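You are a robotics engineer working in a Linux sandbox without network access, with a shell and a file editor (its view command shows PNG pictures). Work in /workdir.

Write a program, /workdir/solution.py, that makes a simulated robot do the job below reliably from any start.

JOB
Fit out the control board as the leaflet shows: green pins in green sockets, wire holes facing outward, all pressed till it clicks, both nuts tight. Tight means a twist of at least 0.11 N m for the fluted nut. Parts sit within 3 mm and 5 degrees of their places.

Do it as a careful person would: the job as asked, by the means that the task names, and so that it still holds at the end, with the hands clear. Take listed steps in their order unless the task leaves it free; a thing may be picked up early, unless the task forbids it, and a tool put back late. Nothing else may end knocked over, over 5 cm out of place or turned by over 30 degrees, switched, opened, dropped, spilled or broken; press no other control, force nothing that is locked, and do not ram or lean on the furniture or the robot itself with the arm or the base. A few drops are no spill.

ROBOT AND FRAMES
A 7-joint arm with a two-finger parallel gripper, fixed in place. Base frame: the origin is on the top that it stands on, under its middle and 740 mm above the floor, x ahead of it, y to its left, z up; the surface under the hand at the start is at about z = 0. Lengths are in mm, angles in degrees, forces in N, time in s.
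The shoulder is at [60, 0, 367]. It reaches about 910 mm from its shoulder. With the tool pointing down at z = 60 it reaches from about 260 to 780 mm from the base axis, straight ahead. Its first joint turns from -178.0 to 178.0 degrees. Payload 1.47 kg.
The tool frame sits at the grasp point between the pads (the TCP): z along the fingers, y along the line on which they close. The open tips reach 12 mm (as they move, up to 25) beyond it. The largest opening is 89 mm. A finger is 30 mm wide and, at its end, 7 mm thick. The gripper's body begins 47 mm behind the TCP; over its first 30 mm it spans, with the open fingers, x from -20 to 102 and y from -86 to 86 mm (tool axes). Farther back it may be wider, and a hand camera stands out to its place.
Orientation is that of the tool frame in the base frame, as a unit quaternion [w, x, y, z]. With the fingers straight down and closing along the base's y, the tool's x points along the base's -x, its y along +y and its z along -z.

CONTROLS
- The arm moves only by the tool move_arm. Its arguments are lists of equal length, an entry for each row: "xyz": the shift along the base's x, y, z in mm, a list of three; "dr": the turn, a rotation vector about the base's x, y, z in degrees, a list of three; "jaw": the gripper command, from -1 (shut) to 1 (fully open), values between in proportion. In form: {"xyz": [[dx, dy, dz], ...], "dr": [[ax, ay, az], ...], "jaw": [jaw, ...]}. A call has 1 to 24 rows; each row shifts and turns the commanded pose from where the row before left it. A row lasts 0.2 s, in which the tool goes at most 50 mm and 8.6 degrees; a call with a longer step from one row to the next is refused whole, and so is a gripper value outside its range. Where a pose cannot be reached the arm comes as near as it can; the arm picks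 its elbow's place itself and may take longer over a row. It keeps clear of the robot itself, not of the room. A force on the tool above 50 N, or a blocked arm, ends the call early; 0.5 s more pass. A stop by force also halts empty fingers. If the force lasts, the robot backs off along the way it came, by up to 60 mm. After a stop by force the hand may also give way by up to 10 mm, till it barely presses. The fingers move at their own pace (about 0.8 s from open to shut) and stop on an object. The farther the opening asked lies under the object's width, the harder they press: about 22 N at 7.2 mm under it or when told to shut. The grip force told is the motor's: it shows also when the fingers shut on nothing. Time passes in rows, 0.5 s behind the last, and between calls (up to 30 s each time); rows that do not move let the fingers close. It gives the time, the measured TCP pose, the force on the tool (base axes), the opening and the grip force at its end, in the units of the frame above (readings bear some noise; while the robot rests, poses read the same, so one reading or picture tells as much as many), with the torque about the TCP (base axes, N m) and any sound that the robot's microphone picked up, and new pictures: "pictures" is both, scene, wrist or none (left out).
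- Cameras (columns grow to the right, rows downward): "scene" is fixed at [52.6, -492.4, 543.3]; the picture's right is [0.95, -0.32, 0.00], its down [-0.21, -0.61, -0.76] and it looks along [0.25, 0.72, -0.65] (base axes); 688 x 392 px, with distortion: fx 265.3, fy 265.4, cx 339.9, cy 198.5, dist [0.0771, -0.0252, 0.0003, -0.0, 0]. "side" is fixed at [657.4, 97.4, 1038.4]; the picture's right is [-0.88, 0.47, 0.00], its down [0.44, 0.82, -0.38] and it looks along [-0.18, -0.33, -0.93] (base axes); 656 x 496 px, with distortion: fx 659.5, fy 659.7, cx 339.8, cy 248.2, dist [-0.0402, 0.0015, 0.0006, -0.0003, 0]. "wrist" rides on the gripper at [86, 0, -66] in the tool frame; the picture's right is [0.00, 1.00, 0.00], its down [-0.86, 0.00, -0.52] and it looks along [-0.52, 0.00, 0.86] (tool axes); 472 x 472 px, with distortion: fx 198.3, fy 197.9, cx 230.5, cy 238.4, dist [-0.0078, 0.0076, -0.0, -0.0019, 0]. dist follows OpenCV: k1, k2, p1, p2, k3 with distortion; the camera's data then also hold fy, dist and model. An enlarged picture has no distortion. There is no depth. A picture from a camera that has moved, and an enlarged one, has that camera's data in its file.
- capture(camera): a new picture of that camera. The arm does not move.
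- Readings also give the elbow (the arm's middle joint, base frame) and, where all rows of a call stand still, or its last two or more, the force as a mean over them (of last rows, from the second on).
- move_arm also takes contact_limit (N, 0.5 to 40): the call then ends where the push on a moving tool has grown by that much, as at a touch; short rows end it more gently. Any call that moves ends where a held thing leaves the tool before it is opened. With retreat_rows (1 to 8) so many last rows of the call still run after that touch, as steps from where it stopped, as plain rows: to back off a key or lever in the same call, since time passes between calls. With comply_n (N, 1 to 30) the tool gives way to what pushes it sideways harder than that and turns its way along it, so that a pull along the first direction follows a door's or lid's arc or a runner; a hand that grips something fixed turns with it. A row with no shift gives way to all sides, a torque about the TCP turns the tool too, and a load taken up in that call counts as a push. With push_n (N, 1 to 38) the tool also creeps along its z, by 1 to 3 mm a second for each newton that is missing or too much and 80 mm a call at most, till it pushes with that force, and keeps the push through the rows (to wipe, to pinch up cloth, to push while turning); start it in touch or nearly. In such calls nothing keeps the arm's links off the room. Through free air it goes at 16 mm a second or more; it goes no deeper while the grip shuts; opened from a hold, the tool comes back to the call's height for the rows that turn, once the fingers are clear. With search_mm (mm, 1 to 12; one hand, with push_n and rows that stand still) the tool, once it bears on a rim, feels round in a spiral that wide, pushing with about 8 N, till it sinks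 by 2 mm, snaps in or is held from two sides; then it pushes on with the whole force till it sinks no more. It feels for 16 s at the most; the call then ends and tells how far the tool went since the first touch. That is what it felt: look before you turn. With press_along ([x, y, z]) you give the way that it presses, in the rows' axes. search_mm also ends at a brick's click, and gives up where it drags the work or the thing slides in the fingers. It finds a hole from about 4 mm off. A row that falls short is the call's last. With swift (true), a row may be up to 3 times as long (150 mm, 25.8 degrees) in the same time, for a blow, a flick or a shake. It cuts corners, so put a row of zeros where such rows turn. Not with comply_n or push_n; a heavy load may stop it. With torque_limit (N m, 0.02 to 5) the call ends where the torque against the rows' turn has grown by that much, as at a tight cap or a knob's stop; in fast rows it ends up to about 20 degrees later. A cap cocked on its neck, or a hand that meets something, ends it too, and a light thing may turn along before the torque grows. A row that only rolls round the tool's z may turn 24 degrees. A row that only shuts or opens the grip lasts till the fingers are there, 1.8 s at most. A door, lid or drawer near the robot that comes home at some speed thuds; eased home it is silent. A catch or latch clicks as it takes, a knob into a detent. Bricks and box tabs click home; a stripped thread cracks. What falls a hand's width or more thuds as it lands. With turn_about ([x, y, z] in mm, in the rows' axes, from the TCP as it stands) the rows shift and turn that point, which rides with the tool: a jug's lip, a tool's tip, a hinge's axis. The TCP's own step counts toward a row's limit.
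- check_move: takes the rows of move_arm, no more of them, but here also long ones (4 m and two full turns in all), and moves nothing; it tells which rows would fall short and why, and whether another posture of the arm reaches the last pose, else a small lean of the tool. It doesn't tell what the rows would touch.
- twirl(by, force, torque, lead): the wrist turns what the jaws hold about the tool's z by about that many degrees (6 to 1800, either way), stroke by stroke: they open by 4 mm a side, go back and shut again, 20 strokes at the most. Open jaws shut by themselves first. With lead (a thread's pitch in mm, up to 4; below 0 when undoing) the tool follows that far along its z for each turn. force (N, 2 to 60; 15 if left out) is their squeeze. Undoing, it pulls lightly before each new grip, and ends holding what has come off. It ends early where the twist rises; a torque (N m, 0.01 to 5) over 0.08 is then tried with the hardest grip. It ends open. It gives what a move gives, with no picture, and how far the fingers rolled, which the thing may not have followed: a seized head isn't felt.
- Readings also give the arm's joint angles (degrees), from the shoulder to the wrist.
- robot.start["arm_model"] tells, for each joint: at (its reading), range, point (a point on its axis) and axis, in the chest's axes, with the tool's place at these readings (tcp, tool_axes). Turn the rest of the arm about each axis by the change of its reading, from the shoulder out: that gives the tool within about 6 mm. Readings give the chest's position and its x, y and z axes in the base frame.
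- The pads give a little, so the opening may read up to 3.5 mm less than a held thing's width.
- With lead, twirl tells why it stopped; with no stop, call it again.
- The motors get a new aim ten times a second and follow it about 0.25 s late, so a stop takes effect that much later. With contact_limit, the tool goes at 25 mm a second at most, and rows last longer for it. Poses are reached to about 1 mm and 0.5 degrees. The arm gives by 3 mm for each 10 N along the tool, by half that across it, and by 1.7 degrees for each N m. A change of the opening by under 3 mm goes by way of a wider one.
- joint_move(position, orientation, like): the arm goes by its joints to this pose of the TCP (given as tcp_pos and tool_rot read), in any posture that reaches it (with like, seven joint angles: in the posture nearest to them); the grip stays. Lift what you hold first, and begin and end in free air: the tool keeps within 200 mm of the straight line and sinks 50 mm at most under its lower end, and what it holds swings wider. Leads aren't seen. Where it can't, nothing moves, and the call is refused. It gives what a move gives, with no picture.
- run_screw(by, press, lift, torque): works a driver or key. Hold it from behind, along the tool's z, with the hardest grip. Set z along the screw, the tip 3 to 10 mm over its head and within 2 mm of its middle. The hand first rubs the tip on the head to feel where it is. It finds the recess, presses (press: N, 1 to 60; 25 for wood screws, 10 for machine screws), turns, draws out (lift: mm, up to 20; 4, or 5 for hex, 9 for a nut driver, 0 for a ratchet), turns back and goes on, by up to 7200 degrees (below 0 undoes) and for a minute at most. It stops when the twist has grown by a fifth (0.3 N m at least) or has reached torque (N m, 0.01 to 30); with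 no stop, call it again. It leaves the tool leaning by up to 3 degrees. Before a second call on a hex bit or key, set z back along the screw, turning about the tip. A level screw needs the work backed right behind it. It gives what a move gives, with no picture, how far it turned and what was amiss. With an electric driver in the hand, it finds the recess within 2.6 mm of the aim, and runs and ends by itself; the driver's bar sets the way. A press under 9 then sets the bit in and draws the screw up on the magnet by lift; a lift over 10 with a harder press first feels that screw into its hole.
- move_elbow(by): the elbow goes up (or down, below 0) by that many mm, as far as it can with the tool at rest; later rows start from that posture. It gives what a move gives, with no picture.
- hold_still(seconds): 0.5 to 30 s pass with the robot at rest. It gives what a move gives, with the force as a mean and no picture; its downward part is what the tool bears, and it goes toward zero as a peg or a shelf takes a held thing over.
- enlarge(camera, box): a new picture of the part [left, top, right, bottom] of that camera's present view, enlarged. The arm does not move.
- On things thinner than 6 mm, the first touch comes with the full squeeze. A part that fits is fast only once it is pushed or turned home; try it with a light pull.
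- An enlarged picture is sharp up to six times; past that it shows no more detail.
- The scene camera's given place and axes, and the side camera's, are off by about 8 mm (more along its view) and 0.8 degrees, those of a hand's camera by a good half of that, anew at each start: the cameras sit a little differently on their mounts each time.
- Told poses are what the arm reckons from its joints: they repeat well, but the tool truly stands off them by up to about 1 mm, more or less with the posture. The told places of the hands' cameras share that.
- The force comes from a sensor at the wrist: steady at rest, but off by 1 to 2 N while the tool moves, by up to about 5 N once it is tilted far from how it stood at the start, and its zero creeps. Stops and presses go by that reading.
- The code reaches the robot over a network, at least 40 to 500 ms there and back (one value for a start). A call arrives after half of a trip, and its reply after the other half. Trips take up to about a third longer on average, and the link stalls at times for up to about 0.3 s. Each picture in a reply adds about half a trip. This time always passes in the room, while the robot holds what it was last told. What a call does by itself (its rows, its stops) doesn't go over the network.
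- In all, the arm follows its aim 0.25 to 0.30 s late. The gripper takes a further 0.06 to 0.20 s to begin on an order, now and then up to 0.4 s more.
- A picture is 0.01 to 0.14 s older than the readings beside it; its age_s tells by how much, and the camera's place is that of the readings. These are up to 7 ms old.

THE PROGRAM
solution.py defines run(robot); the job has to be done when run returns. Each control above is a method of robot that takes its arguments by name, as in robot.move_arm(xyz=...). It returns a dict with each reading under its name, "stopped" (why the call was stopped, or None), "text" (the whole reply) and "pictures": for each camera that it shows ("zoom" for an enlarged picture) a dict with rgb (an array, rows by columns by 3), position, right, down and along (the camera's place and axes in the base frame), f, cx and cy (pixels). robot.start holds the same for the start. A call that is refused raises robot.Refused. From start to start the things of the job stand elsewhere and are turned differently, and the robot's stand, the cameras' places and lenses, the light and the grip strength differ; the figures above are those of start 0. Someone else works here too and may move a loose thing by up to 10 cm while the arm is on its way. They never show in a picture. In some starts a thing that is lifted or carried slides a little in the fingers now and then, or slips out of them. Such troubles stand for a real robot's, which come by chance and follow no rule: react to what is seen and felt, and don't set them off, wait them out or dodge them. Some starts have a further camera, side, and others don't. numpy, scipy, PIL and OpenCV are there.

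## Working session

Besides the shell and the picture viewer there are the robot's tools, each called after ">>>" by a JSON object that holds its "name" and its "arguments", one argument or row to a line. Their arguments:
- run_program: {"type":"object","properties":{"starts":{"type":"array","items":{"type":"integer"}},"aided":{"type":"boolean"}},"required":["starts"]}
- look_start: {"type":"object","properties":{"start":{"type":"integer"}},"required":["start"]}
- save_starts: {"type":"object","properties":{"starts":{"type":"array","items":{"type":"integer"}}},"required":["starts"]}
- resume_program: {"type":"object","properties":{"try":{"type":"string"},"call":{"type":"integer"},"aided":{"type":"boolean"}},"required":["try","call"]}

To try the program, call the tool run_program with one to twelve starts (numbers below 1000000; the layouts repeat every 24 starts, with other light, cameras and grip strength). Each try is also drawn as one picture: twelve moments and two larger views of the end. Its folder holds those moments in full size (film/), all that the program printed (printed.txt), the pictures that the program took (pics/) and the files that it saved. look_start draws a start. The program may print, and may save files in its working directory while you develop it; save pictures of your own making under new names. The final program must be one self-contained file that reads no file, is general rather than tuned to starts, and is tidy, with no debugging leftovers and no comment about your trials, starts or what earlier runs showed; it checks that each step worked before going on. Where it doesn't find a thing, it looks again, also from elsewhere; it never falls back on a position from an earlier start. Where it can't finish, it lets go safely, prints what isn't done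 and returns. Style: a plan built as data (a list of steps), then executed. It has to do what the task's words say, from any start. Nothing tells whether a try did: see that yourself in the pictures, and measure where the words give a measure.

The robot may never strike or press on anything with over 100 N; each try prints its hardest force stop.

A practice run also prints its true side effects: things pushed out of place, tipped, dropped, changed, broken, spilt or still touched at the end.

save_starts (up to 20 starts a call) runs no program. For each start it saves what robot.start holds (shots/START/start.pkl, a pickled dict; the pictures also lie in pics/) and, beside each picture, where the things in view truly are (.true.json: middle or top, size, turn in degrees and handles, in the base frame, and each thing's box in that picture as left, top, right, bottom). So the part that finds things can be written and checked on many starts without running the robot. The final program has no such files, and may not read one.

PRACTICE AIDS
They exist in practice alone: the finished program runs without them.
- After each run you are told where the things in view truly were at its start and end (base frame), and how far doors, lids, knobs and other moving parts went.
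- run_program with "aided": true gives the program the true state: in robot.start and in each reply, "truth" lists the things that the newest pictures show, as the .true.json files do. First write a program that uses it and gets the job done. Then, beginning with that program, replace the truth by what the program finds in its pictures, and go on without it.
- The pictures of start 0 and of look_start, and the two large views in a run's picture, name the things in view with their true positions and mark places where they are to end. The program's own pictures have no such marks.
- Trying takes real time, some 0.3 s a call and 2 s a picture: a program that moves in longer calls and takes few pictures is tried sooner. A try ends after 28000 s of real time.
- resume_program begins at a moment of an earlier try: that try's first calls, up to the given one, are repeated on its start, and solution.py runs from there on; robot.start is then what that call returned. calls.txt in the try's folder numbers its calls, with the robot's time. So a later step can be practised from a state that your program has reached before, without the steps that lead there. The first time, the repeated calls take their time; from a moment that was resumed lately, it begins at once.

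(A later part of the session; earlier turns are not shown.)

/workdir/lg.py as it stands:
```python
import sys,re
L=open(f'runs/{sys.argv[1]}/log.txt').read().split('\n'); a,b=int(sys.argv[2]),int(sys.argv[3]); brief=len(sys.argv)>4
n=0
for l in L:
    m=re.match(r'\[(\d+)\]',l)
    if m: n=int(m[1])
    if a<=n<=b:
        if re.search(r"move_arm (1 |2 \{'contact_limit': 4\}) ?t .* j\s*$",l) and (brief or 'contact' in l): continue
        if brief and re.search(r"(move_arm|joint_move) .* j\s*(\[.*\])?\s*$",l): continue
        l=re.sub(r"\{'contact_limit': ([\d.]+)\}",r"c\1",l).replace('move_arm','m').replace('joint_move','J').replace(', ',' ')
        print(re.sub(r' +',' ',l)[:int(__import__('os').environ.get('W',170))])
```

```bash
cd /workdir && cat src/g_kinds.py src/h_room.py
```

```text
# ---------------------------------------------------------------- kinds of part, and how they can be held

FINGER_PLAY = 7.0
SIDE_STEPS = np.arange(-20.0, 21.0)

# Two opposite faces: the turn of their normal from the part's y, their distance and their extent,
# the slope of the normal, and the steps in which the hand's pitch about it is tried.
Pinch = namedtuple("Pinch", "angle width breadth bottom top slope stride", defaults=[0, 15])
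# The deepest useful pose of the tool in the part's frame, the face's square millimetres in the tool's
# x and z, and the room that the part itself leaves the hand.
Grip = namedtuple("Grip", "tool width boxes face room")


def room_ahead(tool, boxes, points, floor, steps=SIDE_STEPS, behind=0.0):
    """How far the hand may go along its z (below 0: must draw back), for each step along its x.

    points: x, y, z and the margin to keep from each. behind: so much of the way there must be free too.
    """
    up = tool[2, :3]
    height = (np.where(up > 0, boxes[:, 0], boxes[:, 1]) @ up).min() + tool[2, 3] - floor
    room = (height + steps * up[0]) / max(-up[2], 0.05)
    local = np.c_[apply(inv(tool), points[:, :3]), points[:, 3]]
    x, y, z, margin = local[(np.abs(local[:, :3] - [25, 0, -160]) < [130, 115, 205]).all(1)].T
    for low, high in boxes:
        near = (y + margin > low[1]) & (y - margin < high[1]) & (z + margin > low[2] - behind) & (z - margin < high[2])
        if near.any():
            inside = np.abs(x[near, None] - steps - (low[0] + high[0]) / 2) < (high[0] - low[0]) / 2 + margin[near, None]
            room = np.minimum(room, np.where(inside, (z - margin - high[2])[near, None], np.inf).min(0))
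    return room


def with_margin(points, margin):
    return np.c_[points, np.full(len(points), margin)]


def grips_at(body, pinch):
    across, along = np.arange(0.5 - pinch.breadth / 2, pinch.breadth / 2), np.arange(pinch.top - 0.5, pinch.bottom, -1)
    frame = shift(z=along.mean()) @ turn(z=pinch.angle) @ turn(x=pinch.slope)
    face = apply(frame, [(x, 0, z) for x in across for z in along - along.mean()])
    boxes, grips = hand_boxes(pinch.width, pinch.width + FINGER_PLAY), []
    for pitch in range(-180, 180, pinch.stride):
        tool = frame @ turn(y=pitch) @ TOOL_DOWN
        depths = apply(inv(tool), face)[:, 2]
        tool = tool @ shift(z=min(depths.max() + 4, depths.min() + 18) - tip_reach(pinch.width))
        room = room_ahead(tool, boxes, with_margin(body.outline, 0.7), -1e6)
        grips.append(Grip(tool, pinch.width, boxes, apply(inv(tool), face)[:, ::2], np.minimum(room, 0)))
    return grips


def resting_poses(body, symmetries):
    """The different ways in which a body can lie on the bench, the most upright first."""
    planes = np.unique(ConvexHull(body.points).equations.round(4) + 0.0, axis=0)
    normals, heights = planes[:, :3], -(planes[:, :3] @ body.weight + planes[:, 3])
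    nudged = [normals @ turn(*nudge)[:3, :3] for nudge in np.r_[6 * np.eye(3), -6 * np.eye(3)]]
    steady = np.all([(tilted @ normals.T / heights).argmax(1) == np.arange(len(planes)) for tilted in nudged], axis=0)
    downs = []
    for down in sorted(normals[steady], key=lambda n: (n[2], -abs(n[0]))):
        if all(angle_between(down, alike[:3, :3] @ other) > 17 for other in downs for alike in symmetries):
            downs.append(down)
    poses = []
    for down in downs:
        pose = facing_down(down)
        poses.append(shift(*-apply(pose, body.weight)[:2], BENCH_TOP - apply(pose, body.points)[:, 2].min()) @ pose)
    return poses


def tipped_poses(body, rest):
    """Poses just above the bench from which a body, let go, rocks back into a resting pose."""
    points = apply(rest, body.points)
    for way in ring(0, 1)[::6]:
        edge = (points[points[:, 2] < BENCH_TOP + 0.1] @ way).max()
        angle = 0.55 * heading([apply(rest, body.weight)[2], edge])
        pose = turned_about(edge * way, *angle * np.cross(UP, way)) @ rest
        yield shift(z=BENCH_TOP + 3 - apply(pose, body.points)[:, 2].min()) @ pose


class Kind:
    """A kind of part.

    folds: how often a turn repeats it. lean: how far the hand may lean when fitting it. firm: the mm² that
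    the pads should hold then. perches: it is too flat to be taken firmly from the bench, and is first laid on a terminal block.
    """

    def __init__(self, name, body, colours, pinches, folds=1, lean=30, two_ended=False, firm=26, perches=False):
        self.name, self.body, self.colours, self.lean = name, body, [COLOUR_NAMES.index(c) for c in colours], lean
        self.firm, self.perches = firm, perches
        self.symmetries = [turn(z=360 * k / folds) for k in range(folds)]
        angles = sorted({(360 * k // folds + half) % 360 for k in range(folds) for half in (0, 180)})
        self.grips = [g for pinch in pinches for a in angles for g in grips_at(body, pinch._replace(angle=pinch.angle + a))]
        if two_ended:
            self.symmetries += [alike @ turned_about(body.middle, y=180) for alike in self.symmetries]
        self.rests = resting_poses(body, self.symmetries)


DRIVER_PINCHES = [Pinch(0, 13.9, 9, 10.2, 22), Pinch(90, 8.9, 14, 10.2, 22), Pinch(0, 20.4, 16, 8.2, 10.2), Pinch(90, 16.7, 20, 8.2, 10.2)]
TERMINAL_PINCHES = [Pinch(0, 11.9, 14, 8.5, 22.5), Pinch(90, 15.4, 11, 8.5, 22.5)]
FUSE_PINCHES = [Pinch(0, 18.8, 5, 7, 19, stride=10), Pinch(0, 19, 5, 5, 14, slope=90)] + [Pinch(0, 25, 5, 6, 13, slope=a) for a in (-48, 48)]
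AXIS_DRIVER = Kind("axis driver", driver_body("purple"), ["purple"], DRIVER_PINCHES)
EXTRUDER_DRIVER = Kind("extruder driver", driver_body("red"), ["red"], DRIVER_PINCHES)
GREEN_TERMINAL = Kind("green terminal block", terminal_body("green"), ["green"], TERMINAL_PINCHES)
ORANGE_TERMINAL = Kind("orange terminal block", terminal_body("orange"), ["orange"], TERMINAL_PINCHES)
BLUE_FUSE = Kind("blue fuse", fuse_body("blue"), ["blue"], FUSE_PINCHES, folds=2, firm=35, perches=True)
RED_FUSE = Kind("red fuse", fuse_body("red"), ["red"], FUSE_PINCHES, folds=2, firm=35, perches=True)
RADIO = Kind("radio module", radio_body(), ["white", "metal"], [Pinch(0, 24.9, 16, 8.2, 10.2), Pinch(90, 16.6, 20, 7.2, 10.2)])
SPACER = Kind("spacer", spacer_body(), ["yellow"], [Pinch(0, 14, 5, 0, 31.6)], folds=12, two_ended=True)
BRACKET = Kind("fan bracket", bracket_body(), ["lime"], [Pinch(0, 45.8, 20, 0, 8)], folds=2, lean=15)
NUT = Kind("fluted nut", nut_body(), ["black"], [Pinch(0, 20.7, 6, 0, 11)], folds=10, lean=0)
FAN = Kind("fan", fan_body(), ["black", "yellow"], [Pinch(0, 40, 20, 0, 10)], folds=4, lean=15)


# ---------------------------------------------------------------- what stands on the bench, and ways past it

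LIFT, DRAW_BACK = 20.0, 70.0
LEAST_AREA, BERTHS = 11, (11, 3, -4)


def is_within(body, pose, points, margin):
    local = apply(inv(pose), points)
    return ((local > body.low - margin) & (local < body.high + margin)).all(1)


class Thing:
    """A loose part and its pose.

    askew: it rests on something unforeseen, so that its pose is only roughly known.
    tries: how often it has been tried to make it fast there. has_clicked: it was heard to click there.
    """

    def __init__(self, kind, pose, askew=False, has_clicked=False):
        self.kind, self.pose, self.askew, self.tries, self.has_clicked = kind, pose, askew, 0, has_clicked

    def middle(self):
        return apply(self.pose, self.kind.body.middle)


class Room:
    """All that is known to take up space: the board, the parts, tall furniture and low clutter.

    berth: the margin kept from tall things; they are mapped wider than they are.
    """

    def __init__(self, kinematics):
        self.kinematics, self.board, self.loose, self.fitted = kinematics, None, [], []
        self.clutter, self.bare, self.berth = np.zeros((0, 3)), np.zeros((0, 3)), BERTHS[0]
        self.set_tall(np.zeros((0, 3)))

    def set_tall(self, points):
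        column = [apply(turn(z=a), [55, 0, z]) + self.kinematics.foot for a in range(0, 360, 20) for z in range(120, 440, 20)]
        self.tall = np.r_[points, column]
        self.tall_tree = KDTree(self.tall)

    def is_over_board(self, point, margin):
        return is_within(BOARD, self.board, [point * [1, 1, 0]], margin)[0]

    def is_on_board(self, thing):
        return self.is_over_board(thing.middle(), 3)

    def move_board(self, pose):
        for thing in filter(self.is_on_board, self.loose):
            thing.pose = pose @ inv(self.board) @ thing.pose
        self.board = pose

    def accept(self, step, thing):
        self.loose.remove(thing)
        self.fitted.append(step)

    def doubt(self, step):
        """Counts a step's clicked part as loose again, and gives it."""
        self.fitted.remove(step)
        self.loose.append(Thing(step.kind, self.board @ step.seat, has_clicked=True))
        return self.loose[-1]

    def board_scene(self):
        return [] if self.board is None else [(BOARD, self.board)] + [(step.kind.body, self.board @ step.seat) for step in self.fitted]

    def scene(self, without=None):
        return self.board_scene() + [(thing.kind.body, thing.pose) for thing in self.loose if thing is not without]

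    def obstacles(self, without=None):
        fixed = [with_margin(apply(pose, body.outline), 0.8) for body, pose in self.board_scene()]
        loose = [with_margin(apply(t.pose, t.kind.body.outline), 2.5) for t in self.loose if t is not without]
        return np.concatenate(fixed + loose + [with_margin(self.clutter, 1.5), with_margin(self.tall, self.berth)])

    def spare_spots(self, without=None):
        """A few roomy places within easy reach, where a part can be set down."""
        reach = norm((self.bare - self.kinematics.foot)[:, :2], axis=1)
        places = self.bare[(reach > 380) & (reach < 590)]
        if not len(places):
            return []
        space = KDTree(self.obstacles(without)[:, :2]).query(places[:, :2])[0]
        merit = np.minimum(space, 90) - 0.05 * norm(places - self.board[:3, 3], axis=1)
        spots = []
        for k in np.argsort(-merit):
            if space[k] > 35 and len(spots) < 3 and all(norm(places[k] - spot) > 70 for spot in spots):
                spots.append(places[k] * [1, 1, 0])
        return spots

    def perches(self, kind):
        """The tops of the fitted terminal blocks, if this kind of part is laid on them."""
        return [self.board @ step.seat @ shift(z=step.kind.body.high[2] - BENCH_TOP) for step in self.fitted
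                if kind.perches and step.kind in (GREEN_TERMINAL, ORANGE_TERMINAL)]

    def is_in_view(self, place, tool):
        return self.tall_tree.query(np.linspace(place, apply(tool, CAMERA_PLACE), 25))[0].min() > 13

    def clearance(self, joints):
        """By how many mm the arm's links keep farther off the bench, tall things and its own column than they must."""
        points = self.kinematics.forward(joints)[1]
        links = np.concatenate([np.linspace(points[a], points[b], 8) for a, b in ((3, 4), (5, 6))])
        wrist = points[4] - self.kinematics.foot
        return min(links[:, 2].min() - 75, self.tall_tree.query(links)[0].min() - 68, max(norm(wrist[:2]) - 185, wrist[2] - 450))

    def posture(self, *tools, spare=0.0):
        """Joint angles for the last pose, if the arm reaches all of them in turn and stays clear."""
        joints = None
        for tool in tools:
            joints = self.kinematics.solve(tool) if joints is None else self.kinematics.refine(tool, joints)
            if joints is None or self.clearance(joints) < spare:
                return None
        return joints

    def way_is_clear(self, start, end, boxes, points, extra):
        """Whether hand and arm stay clear while the joints turn evenly; midway by an extra margin."""
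        ends = np.array([self.kinematics.forward(joints)[0][:3, 3] for joints in (start, end)])
        least = min(self.clearance(start), 0) - 2
        for joints in np.linspace(start, end, int(np.abs(end - start).max() / 3) + 3)[1:-1]:
            tool = self.kinematics.forward(joints)[0]
            margin = min(extra, 0.2 * norm(ends - tool[:3, 3], axis=1).min()) - 0.5
            if room_ahead(tool, boxes, points + [0, 0, 0, margin], 15, np.zeros(1))[0] < 0 or self.clearance(joints) < least:
                return False
        return True


def hover_over(tool):
    return shift(z=LIFT) @ tool @ shift(z=-DRAW_BACK)


def is_like(tool, others):
    return any(norm((tool - other)[:3, 3]) < 25 and np.trace(tool[:3, :3].T @ other[:3, :3]) > 2.9 for other in others)


class Stand:
    """A pose that a part has or is to have, with the cost of each grip that is possible there.

    rest: its pose once it is let go there. onward: for a stand on the way, tells whether the part gets on from there.
    """

    def __init__(self, kind, pose, rest, lean, room, points, onward):
        self.kind, self.pose, self.rest, self.points, self.onward, self.rooms = kind, pose, rest, points, onward, {}
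        self.floor = min(apply(rest, kind.body.points)[:, 2].min(), room.board[2, 3] + PCB_TOP) + 0.6
        self.way = tuple(pose[2].round(1))
        tools = pose @ np.array([grip.tool for grip in kind.grips])
        leans = np.degrees(np.arccos(np.clip(-tools[:, 2, 2], -1, 1)))
        across = turn(z=heading(pose[:3, 3] - room.kinematics.foot) - 90)[:3, 0]
        costs = 0.6 * (leans / 30) ** 2 + 0.15 * (1 + tools[:, :3, 1] @ across)
        self.costs = {k: costs[k] for k in np.flatnonzero((leans < lean + 4) & (np.abs(tools[:, 2, 1]) < 0.33))}

    def floor_room(self, k):
        return room_ahead(self.pose @ self.kind.grips[k].tool, self.kind.grips[k].boxes, self.points[:0], self.floor)

    def is_cramped(self, tool, boxes):
        """Whether the fingers would pass close beside something."""
        return room_ahead(self.pose @ tool, boxes, self.points + [0, 0, 0, 1.2], 0, np.zeros(1))[0] < -3.5

    def room(self, k):
        if k not in self.rooms:
            grip = self.kind.grips[k]
            self.rooms[k] = room_ahead(self.pose @ grip.tool, grip.boxes, self.points, self.floor, behind=DRAW_BACK)
        return self.rooms[k]


# Carrying a part from where it is to a goal, or with no goal to a spare spot: the tool's pose in the part's frame,
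# the width that is pinched, and the opening on the way in.
Carry = namedtuple("Carry", "cost tool width opening goal")


def firmest_hold(grip, room):
    """The step along x and the depth at which the pads hold most of the face, and that area."""
    pad_end = np.maximum(room, -40) + tip_reach(grip.width) - 1.4
    inside = np.minimum(15 - np.abs(grip.face[:, :1] - SIDE_STEPS), pad_end - grip.face[:, 1:])
    areas = np.clip(inside + 0.5, 0, 1).sum(0)
    best = (areas * (1 - 0.004 * np.abs(SIDE_STEPS))).argmax()
    return grip.tool @ shift(SIDE_STEPS[best], 0, room[best]), areas[best]


def rough_pinches(outline, frame):
    """Pinches that close along a frame's y on opposite spots of any shape: how well each holds, the tool's pose and the width."""
    x, y, z = apply(inv(frame), outline).T
    for side, depth in product((0, -7, 7, -11, 11, -14, 14, -17, 17), z.min() + np.array([3, 4.5, 6, 8, 10, 13])):
        inside = np.minimum(15 - np.abs(x - side), depth - z)
        touched = y[inside > -1]
        if len(touched) and np.ptp(touched) > 4:
            low, high = touched.min(), touched.max()
            spots = [np.c_[x, z, inside][(inside > 1.5) & (np.abs(y - end) < 0.8)] for end in (low, high)]
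            if all(map(len, spots)):
                gaps = np.max([a.min(0) - b.max(0) for a, b in (spots, spots[::-1])], axis=0)
                skew = norm(np.maximum(gaps[:2], 0)) / (high - low)
                hold = min(np.sqrt(min(len(spot), 8)) / 2 + min(spot[:, 2].max(), 6) / 3 - norm(spot[:, :2].mean(0)) / 15 for spot in spots)
                if skew < 0.3:
                    yield hold - 4 * skew, frame @ shift(side, (low + high) / 2, depth - tip_reach(high - low)), high - low


class Planner:
    """Chooses how to take a part to its seat: in one go, or setting it down on the way.

    firm: the mm² that the pads are to hold at the seat. shunned: poses of the tool that are not to be used.
    """

    def __init__(self, room, thing, seat, firm, shunned):
        self.room, self.kind, self.firm, self.shunned = room, thing.kind, firm, shunned
        self.points, self.spots, self.stages = room.obstacles(thing), room.spare_spots(thing), {}
        self.start = self.stand(thing.pose)
        self.seats = [self.stand(room.board @ seat @ alike, self.kind.lean) for alike in self.kind.symmetries]

    def stand(self, pose, lean=70, onward=None, rest=None):
        return Stand(self.kind, pose, pose if rest is None else rest, lean, self.room, self.points, onward)

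    def best_carry(self, start, goals, least):
        pairs = sorted((cost + goal.costs[k], n, k) for n, goal in enumerate(goals) for k, cost in start.costs.items() if k in goal.costs)
        best, limit, hopeless = None, np.inf, set()
        for cost, n, k in pairs:
            grip, goal = self.kind.grips[k], goals[n]
            if cost + 25 / len(grip.face) >= limit or k in hopeless or (k, goal.way) in hopeless:
                continue
            room = np.minimum(grip.room, start.room(k))
            if firmest_hold(grip, np.minimum(room, goal.floor_room(k)))[1] < least:
                hopeless.add((k, goal.way))
                continue
            tool, area = firmest_hold(grip, np.minimum(room, goal.room(k)))
            if area < least:
                continue
            cost += 25 / area + 0.6 * goal.is_cramped(tool, grip.boxes)
            if cost >= limit:
                continue
            if not self.works(start, tool):
                hopeless.add(k)
            elif self.works(goal, tool) and (goal.onward is None or goal.onward()):
                best, limit = Carry(cost, tool, grip.width, grip.width + FINGER_PLAY, goal), cost - 0.1
        return best

    def works(self, stand, grip):
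        tool, middle = stand.pose @ grip, apply(stand.pose, self.kind.body.middle)
        return (not is_like(tool, self.shunned) and all(self.room.is_in_view(middle, pose) for pose in (tool, hover_over(tool)))
                and self.room.posture(shift(z=-3) @ tool, hover_over(tool), spare=7) is not None)

    def stage(self, level):
        """Stands on the terminal blocks (level 0), or at the spare spots in one way of lying each: at rest, and tipped.

        Each tells whether the part gets on from there by way of lower levels.
        """
        if level not in self.stages:
            rest, (plain, tipped) = self.kind.rests[max(level - 1, 0)], self.stages.setdefault(level, ([], []))
            tips = list(tipped_poses(self.kind.body, rest)) if level else []
            for place, yaw in product([shift(*spot) for spot in self.spots] if level else self.room.perches(self.kind),
                                      range(0, 360, 30 if level else 180)):
                place = place @ turn(z=yaw)
                onward = cache(lambda n=len(plain): self.next_carry(plain[n], level) is not None)
                plain.append(self.stand(place @ rest, onward=onward))
                tipped += [self.stand(place @ tip, onward=onward, rest=place @ rest) for tip in tips]
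        return self.stages[level]

    def next_carry(self, start, levels):
        carry = self.best_carry(start, self.seats, self.firm)
        for level, tier in product(range(levels), (0, 1)):
            carry = carry or self.best_carry(start, self.stage(level)[tier], LEAST_AREA)
        return carry

    def first_carry(self):
        down = self.start.pose[2, :3]
        gaps = [min(angle_between(down, alike[:3, :3] @ rest[2, :3]) for alike in self.kind.symmetries) for rest in self.kind.rests]
        return self.next_carry(self.start, int(np.argmin(gaps)) + 2)

    def rough_carry(self):
        """Any pinch that is good enough to move the part to a spare spot, however it lies."""
        pose, body, pinches = self.start.pose, self.kind.body, []
        centre, outline = apply(pose, body.weight), apply(pose, body.outline)
        ground = relief(self.room.board_scene(), centre - 50, centre + 50, 2.5).reshape(-1, 3)
        near = np.r_[self.points[norm(self.points[:, :3] - centre, axis=1) < 60], with_margin(ground, 0.3)]
        for yaw, roll, lean in product(range(0, 180, 10), (0, -12, 12, -25, 25), range(-60, 61, 15)):
            frame = shift(*centre) @ turn(z=yaw) @ turn(x=roll) @ turn(y=lean) @ TOOL_DOWN
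            pinches += [((lean / 50) ** 2 + abs(roll) / 50 - hold, tool, width) for hold, tool, width in rough_pinches(outline, frame)]
        pinches.sort(key=lambda pinch: pinch[0])
        for play, (cost, tool, width) in product((FINGER_PLAY - 1, 3.5), pinches):
            boxes = hand_boxes(width, width + play)
            if room_ahead(tool, boxes[:6], near, 0, np.zeros(1), DRAW_BACK)[0] >= 0:
                for turned in sorted((tool, tool @ turn(z=180)), key=lambda turned: turned[:3, 0] @ (centre - self.room.kinematics.foot)):
                    if room_ahead(turned, boxes, self.points, 0, np.zeros(1), DRAW_BACK)[0] >= 0 and self.works(self.start, inv(pose) @ turned):
                        return Carry(cost, inv(pose) @ turned, width, width + play, None)
        return None
```

```bash
cd /workdir && cat src/j_hand.py; ls runs/034_start12 | head -30; ls runs/034_start12 | wc -l
```

```text
# ---------------------------------------------------------------- picking up and setting down

SQUEEZE, DRAG = 8.0, 30.0
AT_REST, PROPPED, ASKEW = [3, 3, 0.02, 0.05, 0.05, 4], [3, 3, 0.5, 4, 4, 4], [3, 3, 3, 8, 8, 4]


class Hold:
    """A part in the fingers: its pose in the tool frame, as first taken and as it is now; and the tries to put it back."""

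    def __init__(self, thing, width, pose, marks):
        self.thing, self.body, self.width, self.marks = thing, thing.kind.body, width, marks
        self.taken, self.pose, self.tries = pose, pose, 0

    def span(self):
        """The opening that clears the whole part."""
        return 2 * np.abs(apply(self.pose, self.body.points)[:, 1]).max()

    def tool_for(self, pose):
        return pose @ inv(self.pose)


def farthest_shift(body, before, after):
    return norm(apply(before, body.points) - apply(after, body.points), axis=1).max()


class Hand:
    """Takes parts from the bench and moves them about, by sight and touch.

    aim: the pose that the hand last made for. shunned: the latest aims that ended in trouble.
    """

    def __init__(self, robot):
        self.arm = Arm(robot)
        self.eye, self.room = Eye(robot, self.arm), Room(self.arm.kinematics)
        self.scout, self.hold, self.lost = Scout(self.arm, self.eye, self.room), None, []
        self.aim, self.shunned = self.arm.pose, deque(maxlen=2)

    def scene(self, without=None):
        return [(fingers_body(self.arm.opening), self.arm.pose)] + self.room.scene(without)

    def look_at(self, body, pose, margin=5):
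        return self.eye.look(apply(pose, body.middle), 1.15 * body.radius + margin)

    def has_room(self, tool, width, opening, without=None):
        """Whether the hand can get to a pose along its own axis without touching anything."""
        points = self.room.obstacles(without) - [0, 0, 0, 0.8]
        return (room_ahead(tool, hand_boxes(width, opening), points, 0, np.zeros(1), DRAW_BACK)[0] > -1
                and self.room.posture(tool, hover_over(tool)) is not None)

    def hover(self, tool):
        self.aim, joints = tool, self.room.posture(tool, hover_over(tool))
        if joints is None:
            raise Trouble("the place is out of reach")
        self.scout.travel(hover_over(tool), joints, self.hold and apply(self.hold.pose, self.hold.body.points))

    def feel_way(self, goal, tries=1):
        """Goes to a goal close by and stops at any touch; further tries work against the play of the joints."""
        for tried in range(tries):
            if self.arm.move(goal, pace=5, contact_limit=4):
                raise Trouble(f"the hand was stopped: {self.arm.reading['stopped']}")
            askew = np.radians(six_of(goal @ inv(self.arm.pose))[5]) * (self.hold.body.radius if self.hold else 0)
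            if norm([*(goal - self.arm.pose)[:2, 3], askew]) < 0.4 + 0.08 * tried:
                break

    def lower(self, height, force):
        """Goes down gently to a height of the TCP; True if it met that force on the way."""
        return self.arm.move(shift(z=height - self.arm.pose[2, 3]) @ self.arm.pose, pace=0.8, contact_limit=force) is not None

    def push(self, force, **options):
        self.arm.wait(6, push_n=force, press_along=[0, 0, -1], **options)

    def draw_back(self):
        away = hover_over(self.arm.pose)
        if not self.arm.move(self.arm.pose @ shift(z=-25), pace=5, contact_limit=8):
            self.arm.move(away)

    def check_board(self, point, radius, slack):
        room, hold = self.room, self.hold
        view = self.eye.look(point, radius)
        others = self.scene()[:1] + room.scene()[1:] + ([(hold.body, self.arm.pose @ hold.pose)] if hold else [])
        sighting = sight_board(room.board, view, [2, 2, 0.04, 0.1, 0.1, 0.7], others, slack)
        if sighting.merit() < 0.47 or sighting.agreement < 0:
            raise Trouble("the board is not where it was seen")
        room.move_board(sighting.pose)

    def look_again(self, thing, slack):
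        """Brings the pose of a loose part up to date; with much slack it may also have tilted, turned or toppled."""
        kind, body = thing.kind, thing.kind.body
        view, others = self.look_at(body, thing.pose, 2 * slack), self.scene(thing)
        best = sight(body, thing.pose, view, PROPPED if thing.askew else AT_REST, others, slack)
        if slack > 3:
            level = shift(z=apply(thing.pose, body.points)[:, 2].min() - BENCH_TOP) if self.room.is_on_board(thing) else np.eye(4)
            rests = [level @ rest for rest in (kind.rests[:1] if best.quality > 0.6 else kind.rests)]
            rival = search(body, rests, view, thing.middle(), 2 * slack, others)
            best = rival if rival.merit() > best.merit() + 0.08 else best
            rival = sight(body, best.pose, view, ASKEW, others)
            propped = angle_between(rival.pose[2, :3], best.pose[2, :3]) > 2.5 or rival.pose[2, 3] > best.pose[2, 3] + 2
            if propped and rival.merit() > best.merit() + 0.12:
                best, thing.askew = rival, True
        if best.quality < 0.6 and not best.is_convincing():
            self.lose(thing)
            raise Trouble(f"the {kind.name} is not where it was expected")
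        thing.pose = best.pose

    def pick_up(self, thing, carry):
        """Takes a part with the planned grip; False if it lies otherwise than the plan assumed."""
        arm, body, planned = self.arm, thing.kind.body, thing.pose
        self.hover(planned @ carry.tool)
        arm.grip(carry.opening)
        if self.room.is_on_board(thing):
            self.check_board(thing.middle(), 70, 5)
        self.look_again(thing, 4)
        if farthest_shift(body, planned, thing.pose) > 3 + 0.05 * body.radius:
            return False
        self.feel_way(thing.pose @ carry.tool @ shift(z=-28))
        self.look_again(thing, 2)
        self.close_on(thing, carry)
        lifted = hover_over(arm.pose)
        if arm.move(shift(z=LIFT) @ arm.pose, pace=5, contact_limit=8) or arm.move(lifted, pace=15) or not self.is_holding():
            raise Trouble(f"the {thing.kind.name} did not come up with the hand")
        return True

    def close_on(self, thing, carry):
        arm, body = self.arm, thing.kind.body
        goal, bottom = thing.pose @ carry.tool, apply(thing.pose, body.points)[:, 2].min()
        for perch in self.room.perches(thing.kind):
            if norm(perch[:3, 3] - thing.middle()) < 8:
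                goal = goal @ shift(y=np.clip(apply(inv(goal), perch[:3, 3])[1], -2, 2))
        line_of_sight = self.eye.camera(arm.pose)[:3, 3] - thing.middle()
        self.feel_way(shift(z=3) @ goal, tries=3)
        on_bench = bottom < 2 and fingertip_height(goal, carry.width) < bottom + 1.5
        if self.lower(goal[2, 3] - (2.5 if on_bench else 0), 2.5):
            if arm.pose[2, 3] > goal[2, 3] + 2.5:
                raise Trouble("the fingers were stopped short of the part")
            if on_bench:
                higher = fingertip_height(arm.pose, arm.opening) - bottom
                felt = shift(*line_of_sight * higher / line_of_sight[2])
                thing.pose, goal = felt @ thing.pose, felt @ goal
            arm.move(shift(z=0.2 + tip_reach(carry.width) - tip_reach(arm.opening)) @ arm.pose)
        arm.grip(carry.width - SQUEEZE)
        if not -3.5 < arm.opening - carry.width < 2:
            arm.grip(carry.opening)
            raise Trouble(f"the fingers did not close on the {thing.kind.name} as planned")
        view, others = self.look_at(body, thing.pose), self.scene(thing)
        centred = carry.tool @ motion(six_of(inv(goal) @ arm.pose) * [1, 0, 1, 0, 1, 0])
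        standing = sight(body, arm.pose @ inv(centred), view, [1.5, 1.5, 0.03, 0.1, 0.1, 0.3], others, 1.5)
        marks = edge_marks(body, standing.pose, view, others[0], self.room.board_scene())
        self.room.loose.remove(thing)
        self.hold = Hold(thing, arm.opening, inv(arm.pose) @ standing.pose, marks)

    def drags(self, thing):
        """Poses of the shut hand with a fingertip's edge on the part, each with a shift toward more room; the best first."""
        body, points, foot = thing.kind.body, self.room.obstacles(thing), self.arm.kinematics.foot
        outline = apply(thing.pose, body.outline)
        top = np.r_[apply(thing.pose, body.weight)[:2], outline[:, 2].max()]
        walls = KDTree(points[points[:, 2] > min(outline[:, 2].min() + 2, PCB_TOP), :2])

        def merit(way):
            space = [min(walls.query((outline + part * way)[:, :2])[0].min(), 15) for part in (0.15, 0.3, 0.6, 1)]
            return sum(space) - 0.1 * abs(norm(top + way - foot) - 500)

        for way, lean, yaw in product(sorted(ring(0, DRAG), key=merit)[:-6:-1], (30, -30, 50), (180, 140, 220, 100, 260, 50, 310, 0)):
            tool = shift(*top) @ turn(z=heading(top - foot) + yaw) @ turn(y=lean) @ TOOL_DOWN @ shift(15 * np.sign(lean), 0, -tip_reach(0))
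            if not is_like(tool, self.shunned) and all(self.has_room(shift(*part * way) @ tool, 0, 0, thing) for part in (0, 0.5, 1)):
                yield tool, way

    def drag_clear(self, thing):
        """Drags a part that can't be gripped where it lies; it is to be looked for again afterwards."""
        arm, planned = self.arm, thing.middle()
        for tool, way in islice(self.drags(thing), 1):
            self.hover(tool)
            arm.grip(FULL_OPENING / 2)
            self.look_again(thing, 4)
            if norm(thing.middle() - planned) < 4:
                tool = shift(*thing.middle() - planned) @ tool
                arm.grip(0)
                self.feel_way(shift(z=6) @ tool, tries=2)
                if self.lower(tool[2, 3] - 6, 2):
                    arm.rows([way / 15] * 15, np.zeros((15, 3)), push_n=3, press_along=[0, 0, -1], contact_limit=5)
                self.draw_back()

    def is_holding(self):
        return self.hold is not None and self.arm.opening > self.hold.width - 0.75 * SQUEEZE

    def check_hold(self):
        """Looks how the part sits in the fingers; True if it has slid, and then the hold is brought up to date."""
        arm, hold = self.arm, self.hold
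        if not self.is_holding():
            raise Trouble(f"the {hold.thing.kind.name} has slipped out of the fingers")
        view = self.look_at(hold.body, arm.pose @ hold.taken)
        points = apply(arm.pose, hold.marks.points)
        shown = cast(self.room.board_scene(), view, view.project(points))[0] > view.depth(points) + 3
        if shown.sum() > 20:
            slide, gain = slide_of(Marks(hold.marks.points[shown], hold.marks.normals[shown]), view, arm.pose)
            hold.pose = slide @ hold.taken if gain > 0.1 else hold.taken
        return farthest_shift(hold.body, hold.taken, hold.pose) > 1

    def give_up_hold(self, pose):
        thing, self.hold = self.hold.thing, None
        thing.pose, thing.askew, thing.tries, thing.has_clicked = pose, False, 0, False
        self.room.loose.append(thing)

    def let_go(self, pose, opening=0.0):
        self.arm.grip(max(opening, self.hold.width + FINGER_PLAY))
        self.give_up_hold(pose)
        self.draw_back()

    def check_room(self, pose):
        """Makes sure that the part is still held so that it can be brought to a pose."""
        hold = self.hold
        if self.check_hold() and not self.has_room(shift(z=1) @ hold.tool_for(pose), hold.width, hold.width + FINGER_PLAY):
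            raise Trouble("the part has slid too far in the fingers")

    def set_down(self, pose, rest):
        """Lets the held part go in a pose, from which it is to come to rest in another or the same."""
        hold, fall = self.hold, inv(pose) @ rest
        self.hover(hold.tool_for(pose))
        if self.room.is_over_board(pose[:3, 3], 3):
            board = self.room.board
            self.check_board(pose[:3, 3], 70, 5)
            pose = self.room.board @ inv(board) @ pose
        self.check_room(pose)
        goal = hold.tool_for(pose)
        self.feel_way(shift(z=LIFT) @ goal)
        self.feel_way(shift(z=6) @ goal, tries=3)
        self.lower(goal[2, 3] - 4, 2.5)
        if self.arm.pose[2, 3] > goal[2, 3] + 4:
            raise Trouble("the hand was stopped before the part was down")
        self.let_go(pose @ fall, hold.span() + 4)
        self.look_again(hold.thing, 4)

    def spare_stands(self):
        """Poses in which the held part can be set down: where it lay, on a terminal block or at a spare spot."""
        room, hold, kind = self.room, self.hold, self.hold.thing.kind
        poses = [] if room.is_on_board(hold.thing) else [hold.thing.pose]
        poses += [perch @ turn(z=yaw) @ kind.rests[0] @ alike for perch, alike, yaw in product(room.perches(kind), kind.symmetries, (0, 180))]
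        poses += [shift(*spot) @ turn(z=yaw) @ rest @ alike
                  for rest, spot, alike, yaw in product(kind.rests, room.spare_spots(), kind.symmetries, range(0, 360, 45))]
        for pose in poses:
            tool = hold.tool_for(pose)
            if tool[2, 2] < -0.3 and abs(tool[2, 1]) < 0.3 and fingertip_height(tool, hold.width) > -1.5:
                if not is_like(tool, self.shunned) and self.has_room(shift(z=3) @ tool, hold.width, hold.width + FINGER_PLAY):
                    yield pose

    def lay_aside(self):
        """Lowers the hand onto the bench at a spare spot and opens it, however the part sits in the fingers."""
        for spot, yaw in product(self.room.spare_spots(), (180, 135, 225, 90, 270)):
            tool = shift(*spot + 60 * UP) @ turn(z=heading(spot - self.arm.kinematics.foot) + yaw) @ TOOL_DOWN
            if self.has_room(tool, self.hold.width, FULL_OPENING):
                self.hover(tool)
                self.feel_way(tool)
                self.lower(15, 2.5)
                thing = self.hold.thing
                self.let_go(self.arm.pose @ self.hold.pose, FULL_OPENING / 2)
                return self.lose(thing)
        raise Trouble("there is no room to lay the part aside")

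    def lose(self, thing):
        self.room.loose.remove(thing)
        self.lost.append(thing)

    def free_hand(self):
        """Gets the hand clear and empty."""
        arm, hold = self.arm, self.hold
        if self.is_holding():
            if arm.move(shift(z=max(0.0, 135 - arm.pose[2, 3])) @ arm.pose, pace=5, contact_limit=8) and self.is_holding():
                return self.let_go(arm.pose @ hold.pose)
        if self.is_holding():
            hold.tries += 1
            pose = next(self.spare_stands(), None) if hold.tries <= 2 else None
            return self.lay_aside() if pose is None else self.set_down(pose, pose)
        if hold:
            self.give_up_hold(arm.pose @ hold.pose)
            self.lose(hold.thing)
        if arm.pose[2, 3] < 120:
            self.draw_back()


a0087.pkl
a0198.pkl
a0202.pkl
a0243.pkl
a0247.pkl
a0350.pkl
a0354.pkl
a0362.pkl
a0366.pkl
a0370.pkl
a0374.pkl
a0382.pkl
a0398.pkl
calls.txt
film
film.png
log.txt
pics
printed.txt
s0019.pkl
s0022.pkl
s0050.pkl
s0053.pkl
s0117.pkl
s0120.pkl
s0127.pkl
s0129.pkl
s0154.pkl
s0305.pkl
s0308.pkl
256
```

```bash
cd /workdir && ls runs/034_start12/ | grep -E "^v0(49|5[0-3])" ; ls runs/034_start12/pics | sed -n '1,400p' | tr '\n' ' ' | cut -c1-1500; cat mont.py
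```

```text
v0492_NUT.jpg
v0492_s_NUT.jpg
v0494_NUT.jpg
v0505_BOARD.jpg
v0509_NUT.jpg
v0509_s_NUT.jpg
v0515_NUT.jpg
v0515_s_NUT.jpg
v0517_NUT.jpg
v0526_BOARD.jpg
v0530_NUT.jpg
v0530_s_NUT.jpg
v0532_NUT.jpg
v0539_BOARD.jpg
000_scene.json 000_scene.png 000_side.json 000_side.png 000_wrist.json 000_wrist.png 009_zoom.json 009_zoom.png 012_zoom.json 012_zoom.png 018_zoom.json 018_zoom.png 025_zoom.json 025_zoom.png 026_zoom.json 026_zoom.png 029_zoom.json 029_zoom.png 030_zoom.json 030_zoom.png 044_zoom.json 044_zoom.png 045_zoom.json 045_zoom.png 050_zoom.json 050_zoom.png 053_zoom.json 053_zoom.png 058_zoom.json 058_zoom.png 065_zoom.json 065_zoom.png 066_zoom.json 066_zoom.png 069_zoom.json 069_zoom.png 070_zoom.json 070_zoom.png 078_zoom.json 078_zoom.png 079_zoom.json 079_zoom.png 084_zoom.json 084_zoom.png 087_zoom.json 087_zoom.png 093_zoom.json 093_zoom.png 105_zoom.json 105_zoom.png 109_zoom.json 109_zoom.png 114_zoom.json 114_zoom.png 118_zoom.json 118_zoom.png 122_zoom.json 122_zoom.png 126_zoom.json 126_zoom.png 131_zoom.json 131_zoom.png 133_zoom.json 133_zoom.png 138_zoom.json 138_zoom.png 144_zoom.json 144_zoom.png 145_zoom.json 145_zoom.png 147_zoom.json 147_zoom.png 148_zoom.json 148_zoom.png 155_zoom.json 155_zoom.png 158_zoom.json 158_zoom.png 162_zoom.json 162_zoom.png 163_zoom.json 163_zoom.png 167_zoom.json 167_zoom.png 170_zoom.json 170_zoom.png 178_zoom.json 178_zoom.png 186_zoom.json 186_zoom.png 195_zoom.json 195_zoom.png 199_zoom.json 199_zoom.png 201_zoom.json 201_zoom.png 209_zoom.json 209_zoom.png 230_zoom.json 230_zoom.png 234_zoom.json 234_zoom.png 239_zoom.json 239_zoom.png 242_zoom.json 242_zoom.png 246_zoom.json 246_zoom.png 247_zoom.json 247_zoom.png 248_zoom.js
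import sys, cv2, numpy as np
def mont(files,out,cols=2,scale=1.0,label=True):
    ims=[cv2.imread(f) if isinstance(f,str) else f for f in files]
    ims=[cv2.resize(i,None,fx=scale,fy=scale,interpolation=cv2.INTER_AREA if scale<1 else cv2.INTER_CUBIC) for i in ims]
    h=max(i.shape[0] for i in ims); w=max(i.shape[1] for i in ims)
    rows=(len(ims)+cols-1)//cols
    M=np.zeros((rows*h,cols*w,3),np.uint8)
    for k,i in enumerate(ims):
        r,c=divmod(k,cols); M[r*h:r*h+i.shape[0],c*w:c*w+i.shape[1]]=i
        if label and isinstance(files[k],str):
            p=files[k].split('/'); t=(p[-3] if len(p)>2 else '')+'/'+p[-1][:-4]
            cv2.putText(M,t,(c*w+3,r*h+12),0,0.4,(0,255,255),1)
    cv2.imwrite(out,M)
if __name__=='__main__':
    mont(sys.argv[4:],sys.argv[1],int(sys.argv[2]),float(sys.argv[3]))
```

```bash
cd /workdir && R=runs/034_start12 && python3 mont.py m.jpg 3 1 $R/v0492_NUT.jpg $R/v0494_NUT.jpg $R/v0515_NUT.jpg $R/v0517_NUT.jpg $R/v0530_NUT.jpg $R/v0532_NUT.jpg && W=200 python3 lg.py 034_start12 494 500 | head -30; cat src/c_models.py | sed -n 1,121p | grep -n -A8 "def nut_body"; grep -n -A14 "def tip_reach" src/e_arm.py
```

```text
[494] sight NUT d [-0.78 -0.16 0.21] [0.18 0.65 0.37] q 0.74 a 0.46
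[494] -- look_again TRUE fluted nut d [0.16 0.97 0.18] yaw 127.0 tilt 90 1s
[495] m 7 c4 t 1126.0 [513.7 570.0 36.3] F [0.2 -0.8 0.4] w 24.8 0.0 j 
[497] m 6 c2.5 t 1129.5 [513.4 569.8 32.9] F [0.3 -0.7 0.6] w 24.8 0.0 j 
[498] m 1 t 1131.2 [514.1 569.6 35.5] F [-0.6 -1.2 3.4] w 9.6 2.2 j 
[499] m 1 t 1132.5 [513.2 569.1 33.7] F [0.4 -0.6 0.6] w 24.3 0.1 j 
[499] !! close_on TROUBLE the fingers did not close on the fluted nut as planned
[499] !! attempt TROUBLE the fingers did not close on the fluted nut as planned
[500] m 6 c8 t 1134.6 [505.7 558.4 54.6] F [0.7 -1.1 0.8] w 24.3 0.1 j 
63:def nut_body():
64-    flutes = [disc("black", 8.76 * np.cos(a), 8.76 * np.sin(a), 4, 0, 11, 10) for a in np.radians(np.arange(0, 360, 36))]
65-    ring = disc("yellow", 0, 0, 8.5, 11, 11.05, 16, bore=disc("yellow", 0, 0, 5.1, 11, 11.05, 16))
66-    return Body([disc("black", 0, 0, 19, 0, 11), ring] + flutes)
67-
68-
69-def fan_body():
70-    return Body([slab("black", 40, 40, 3, 0, 10), disc("yellow", 0, 0, 18.5, 10, 10.1, 24)])
71-
```

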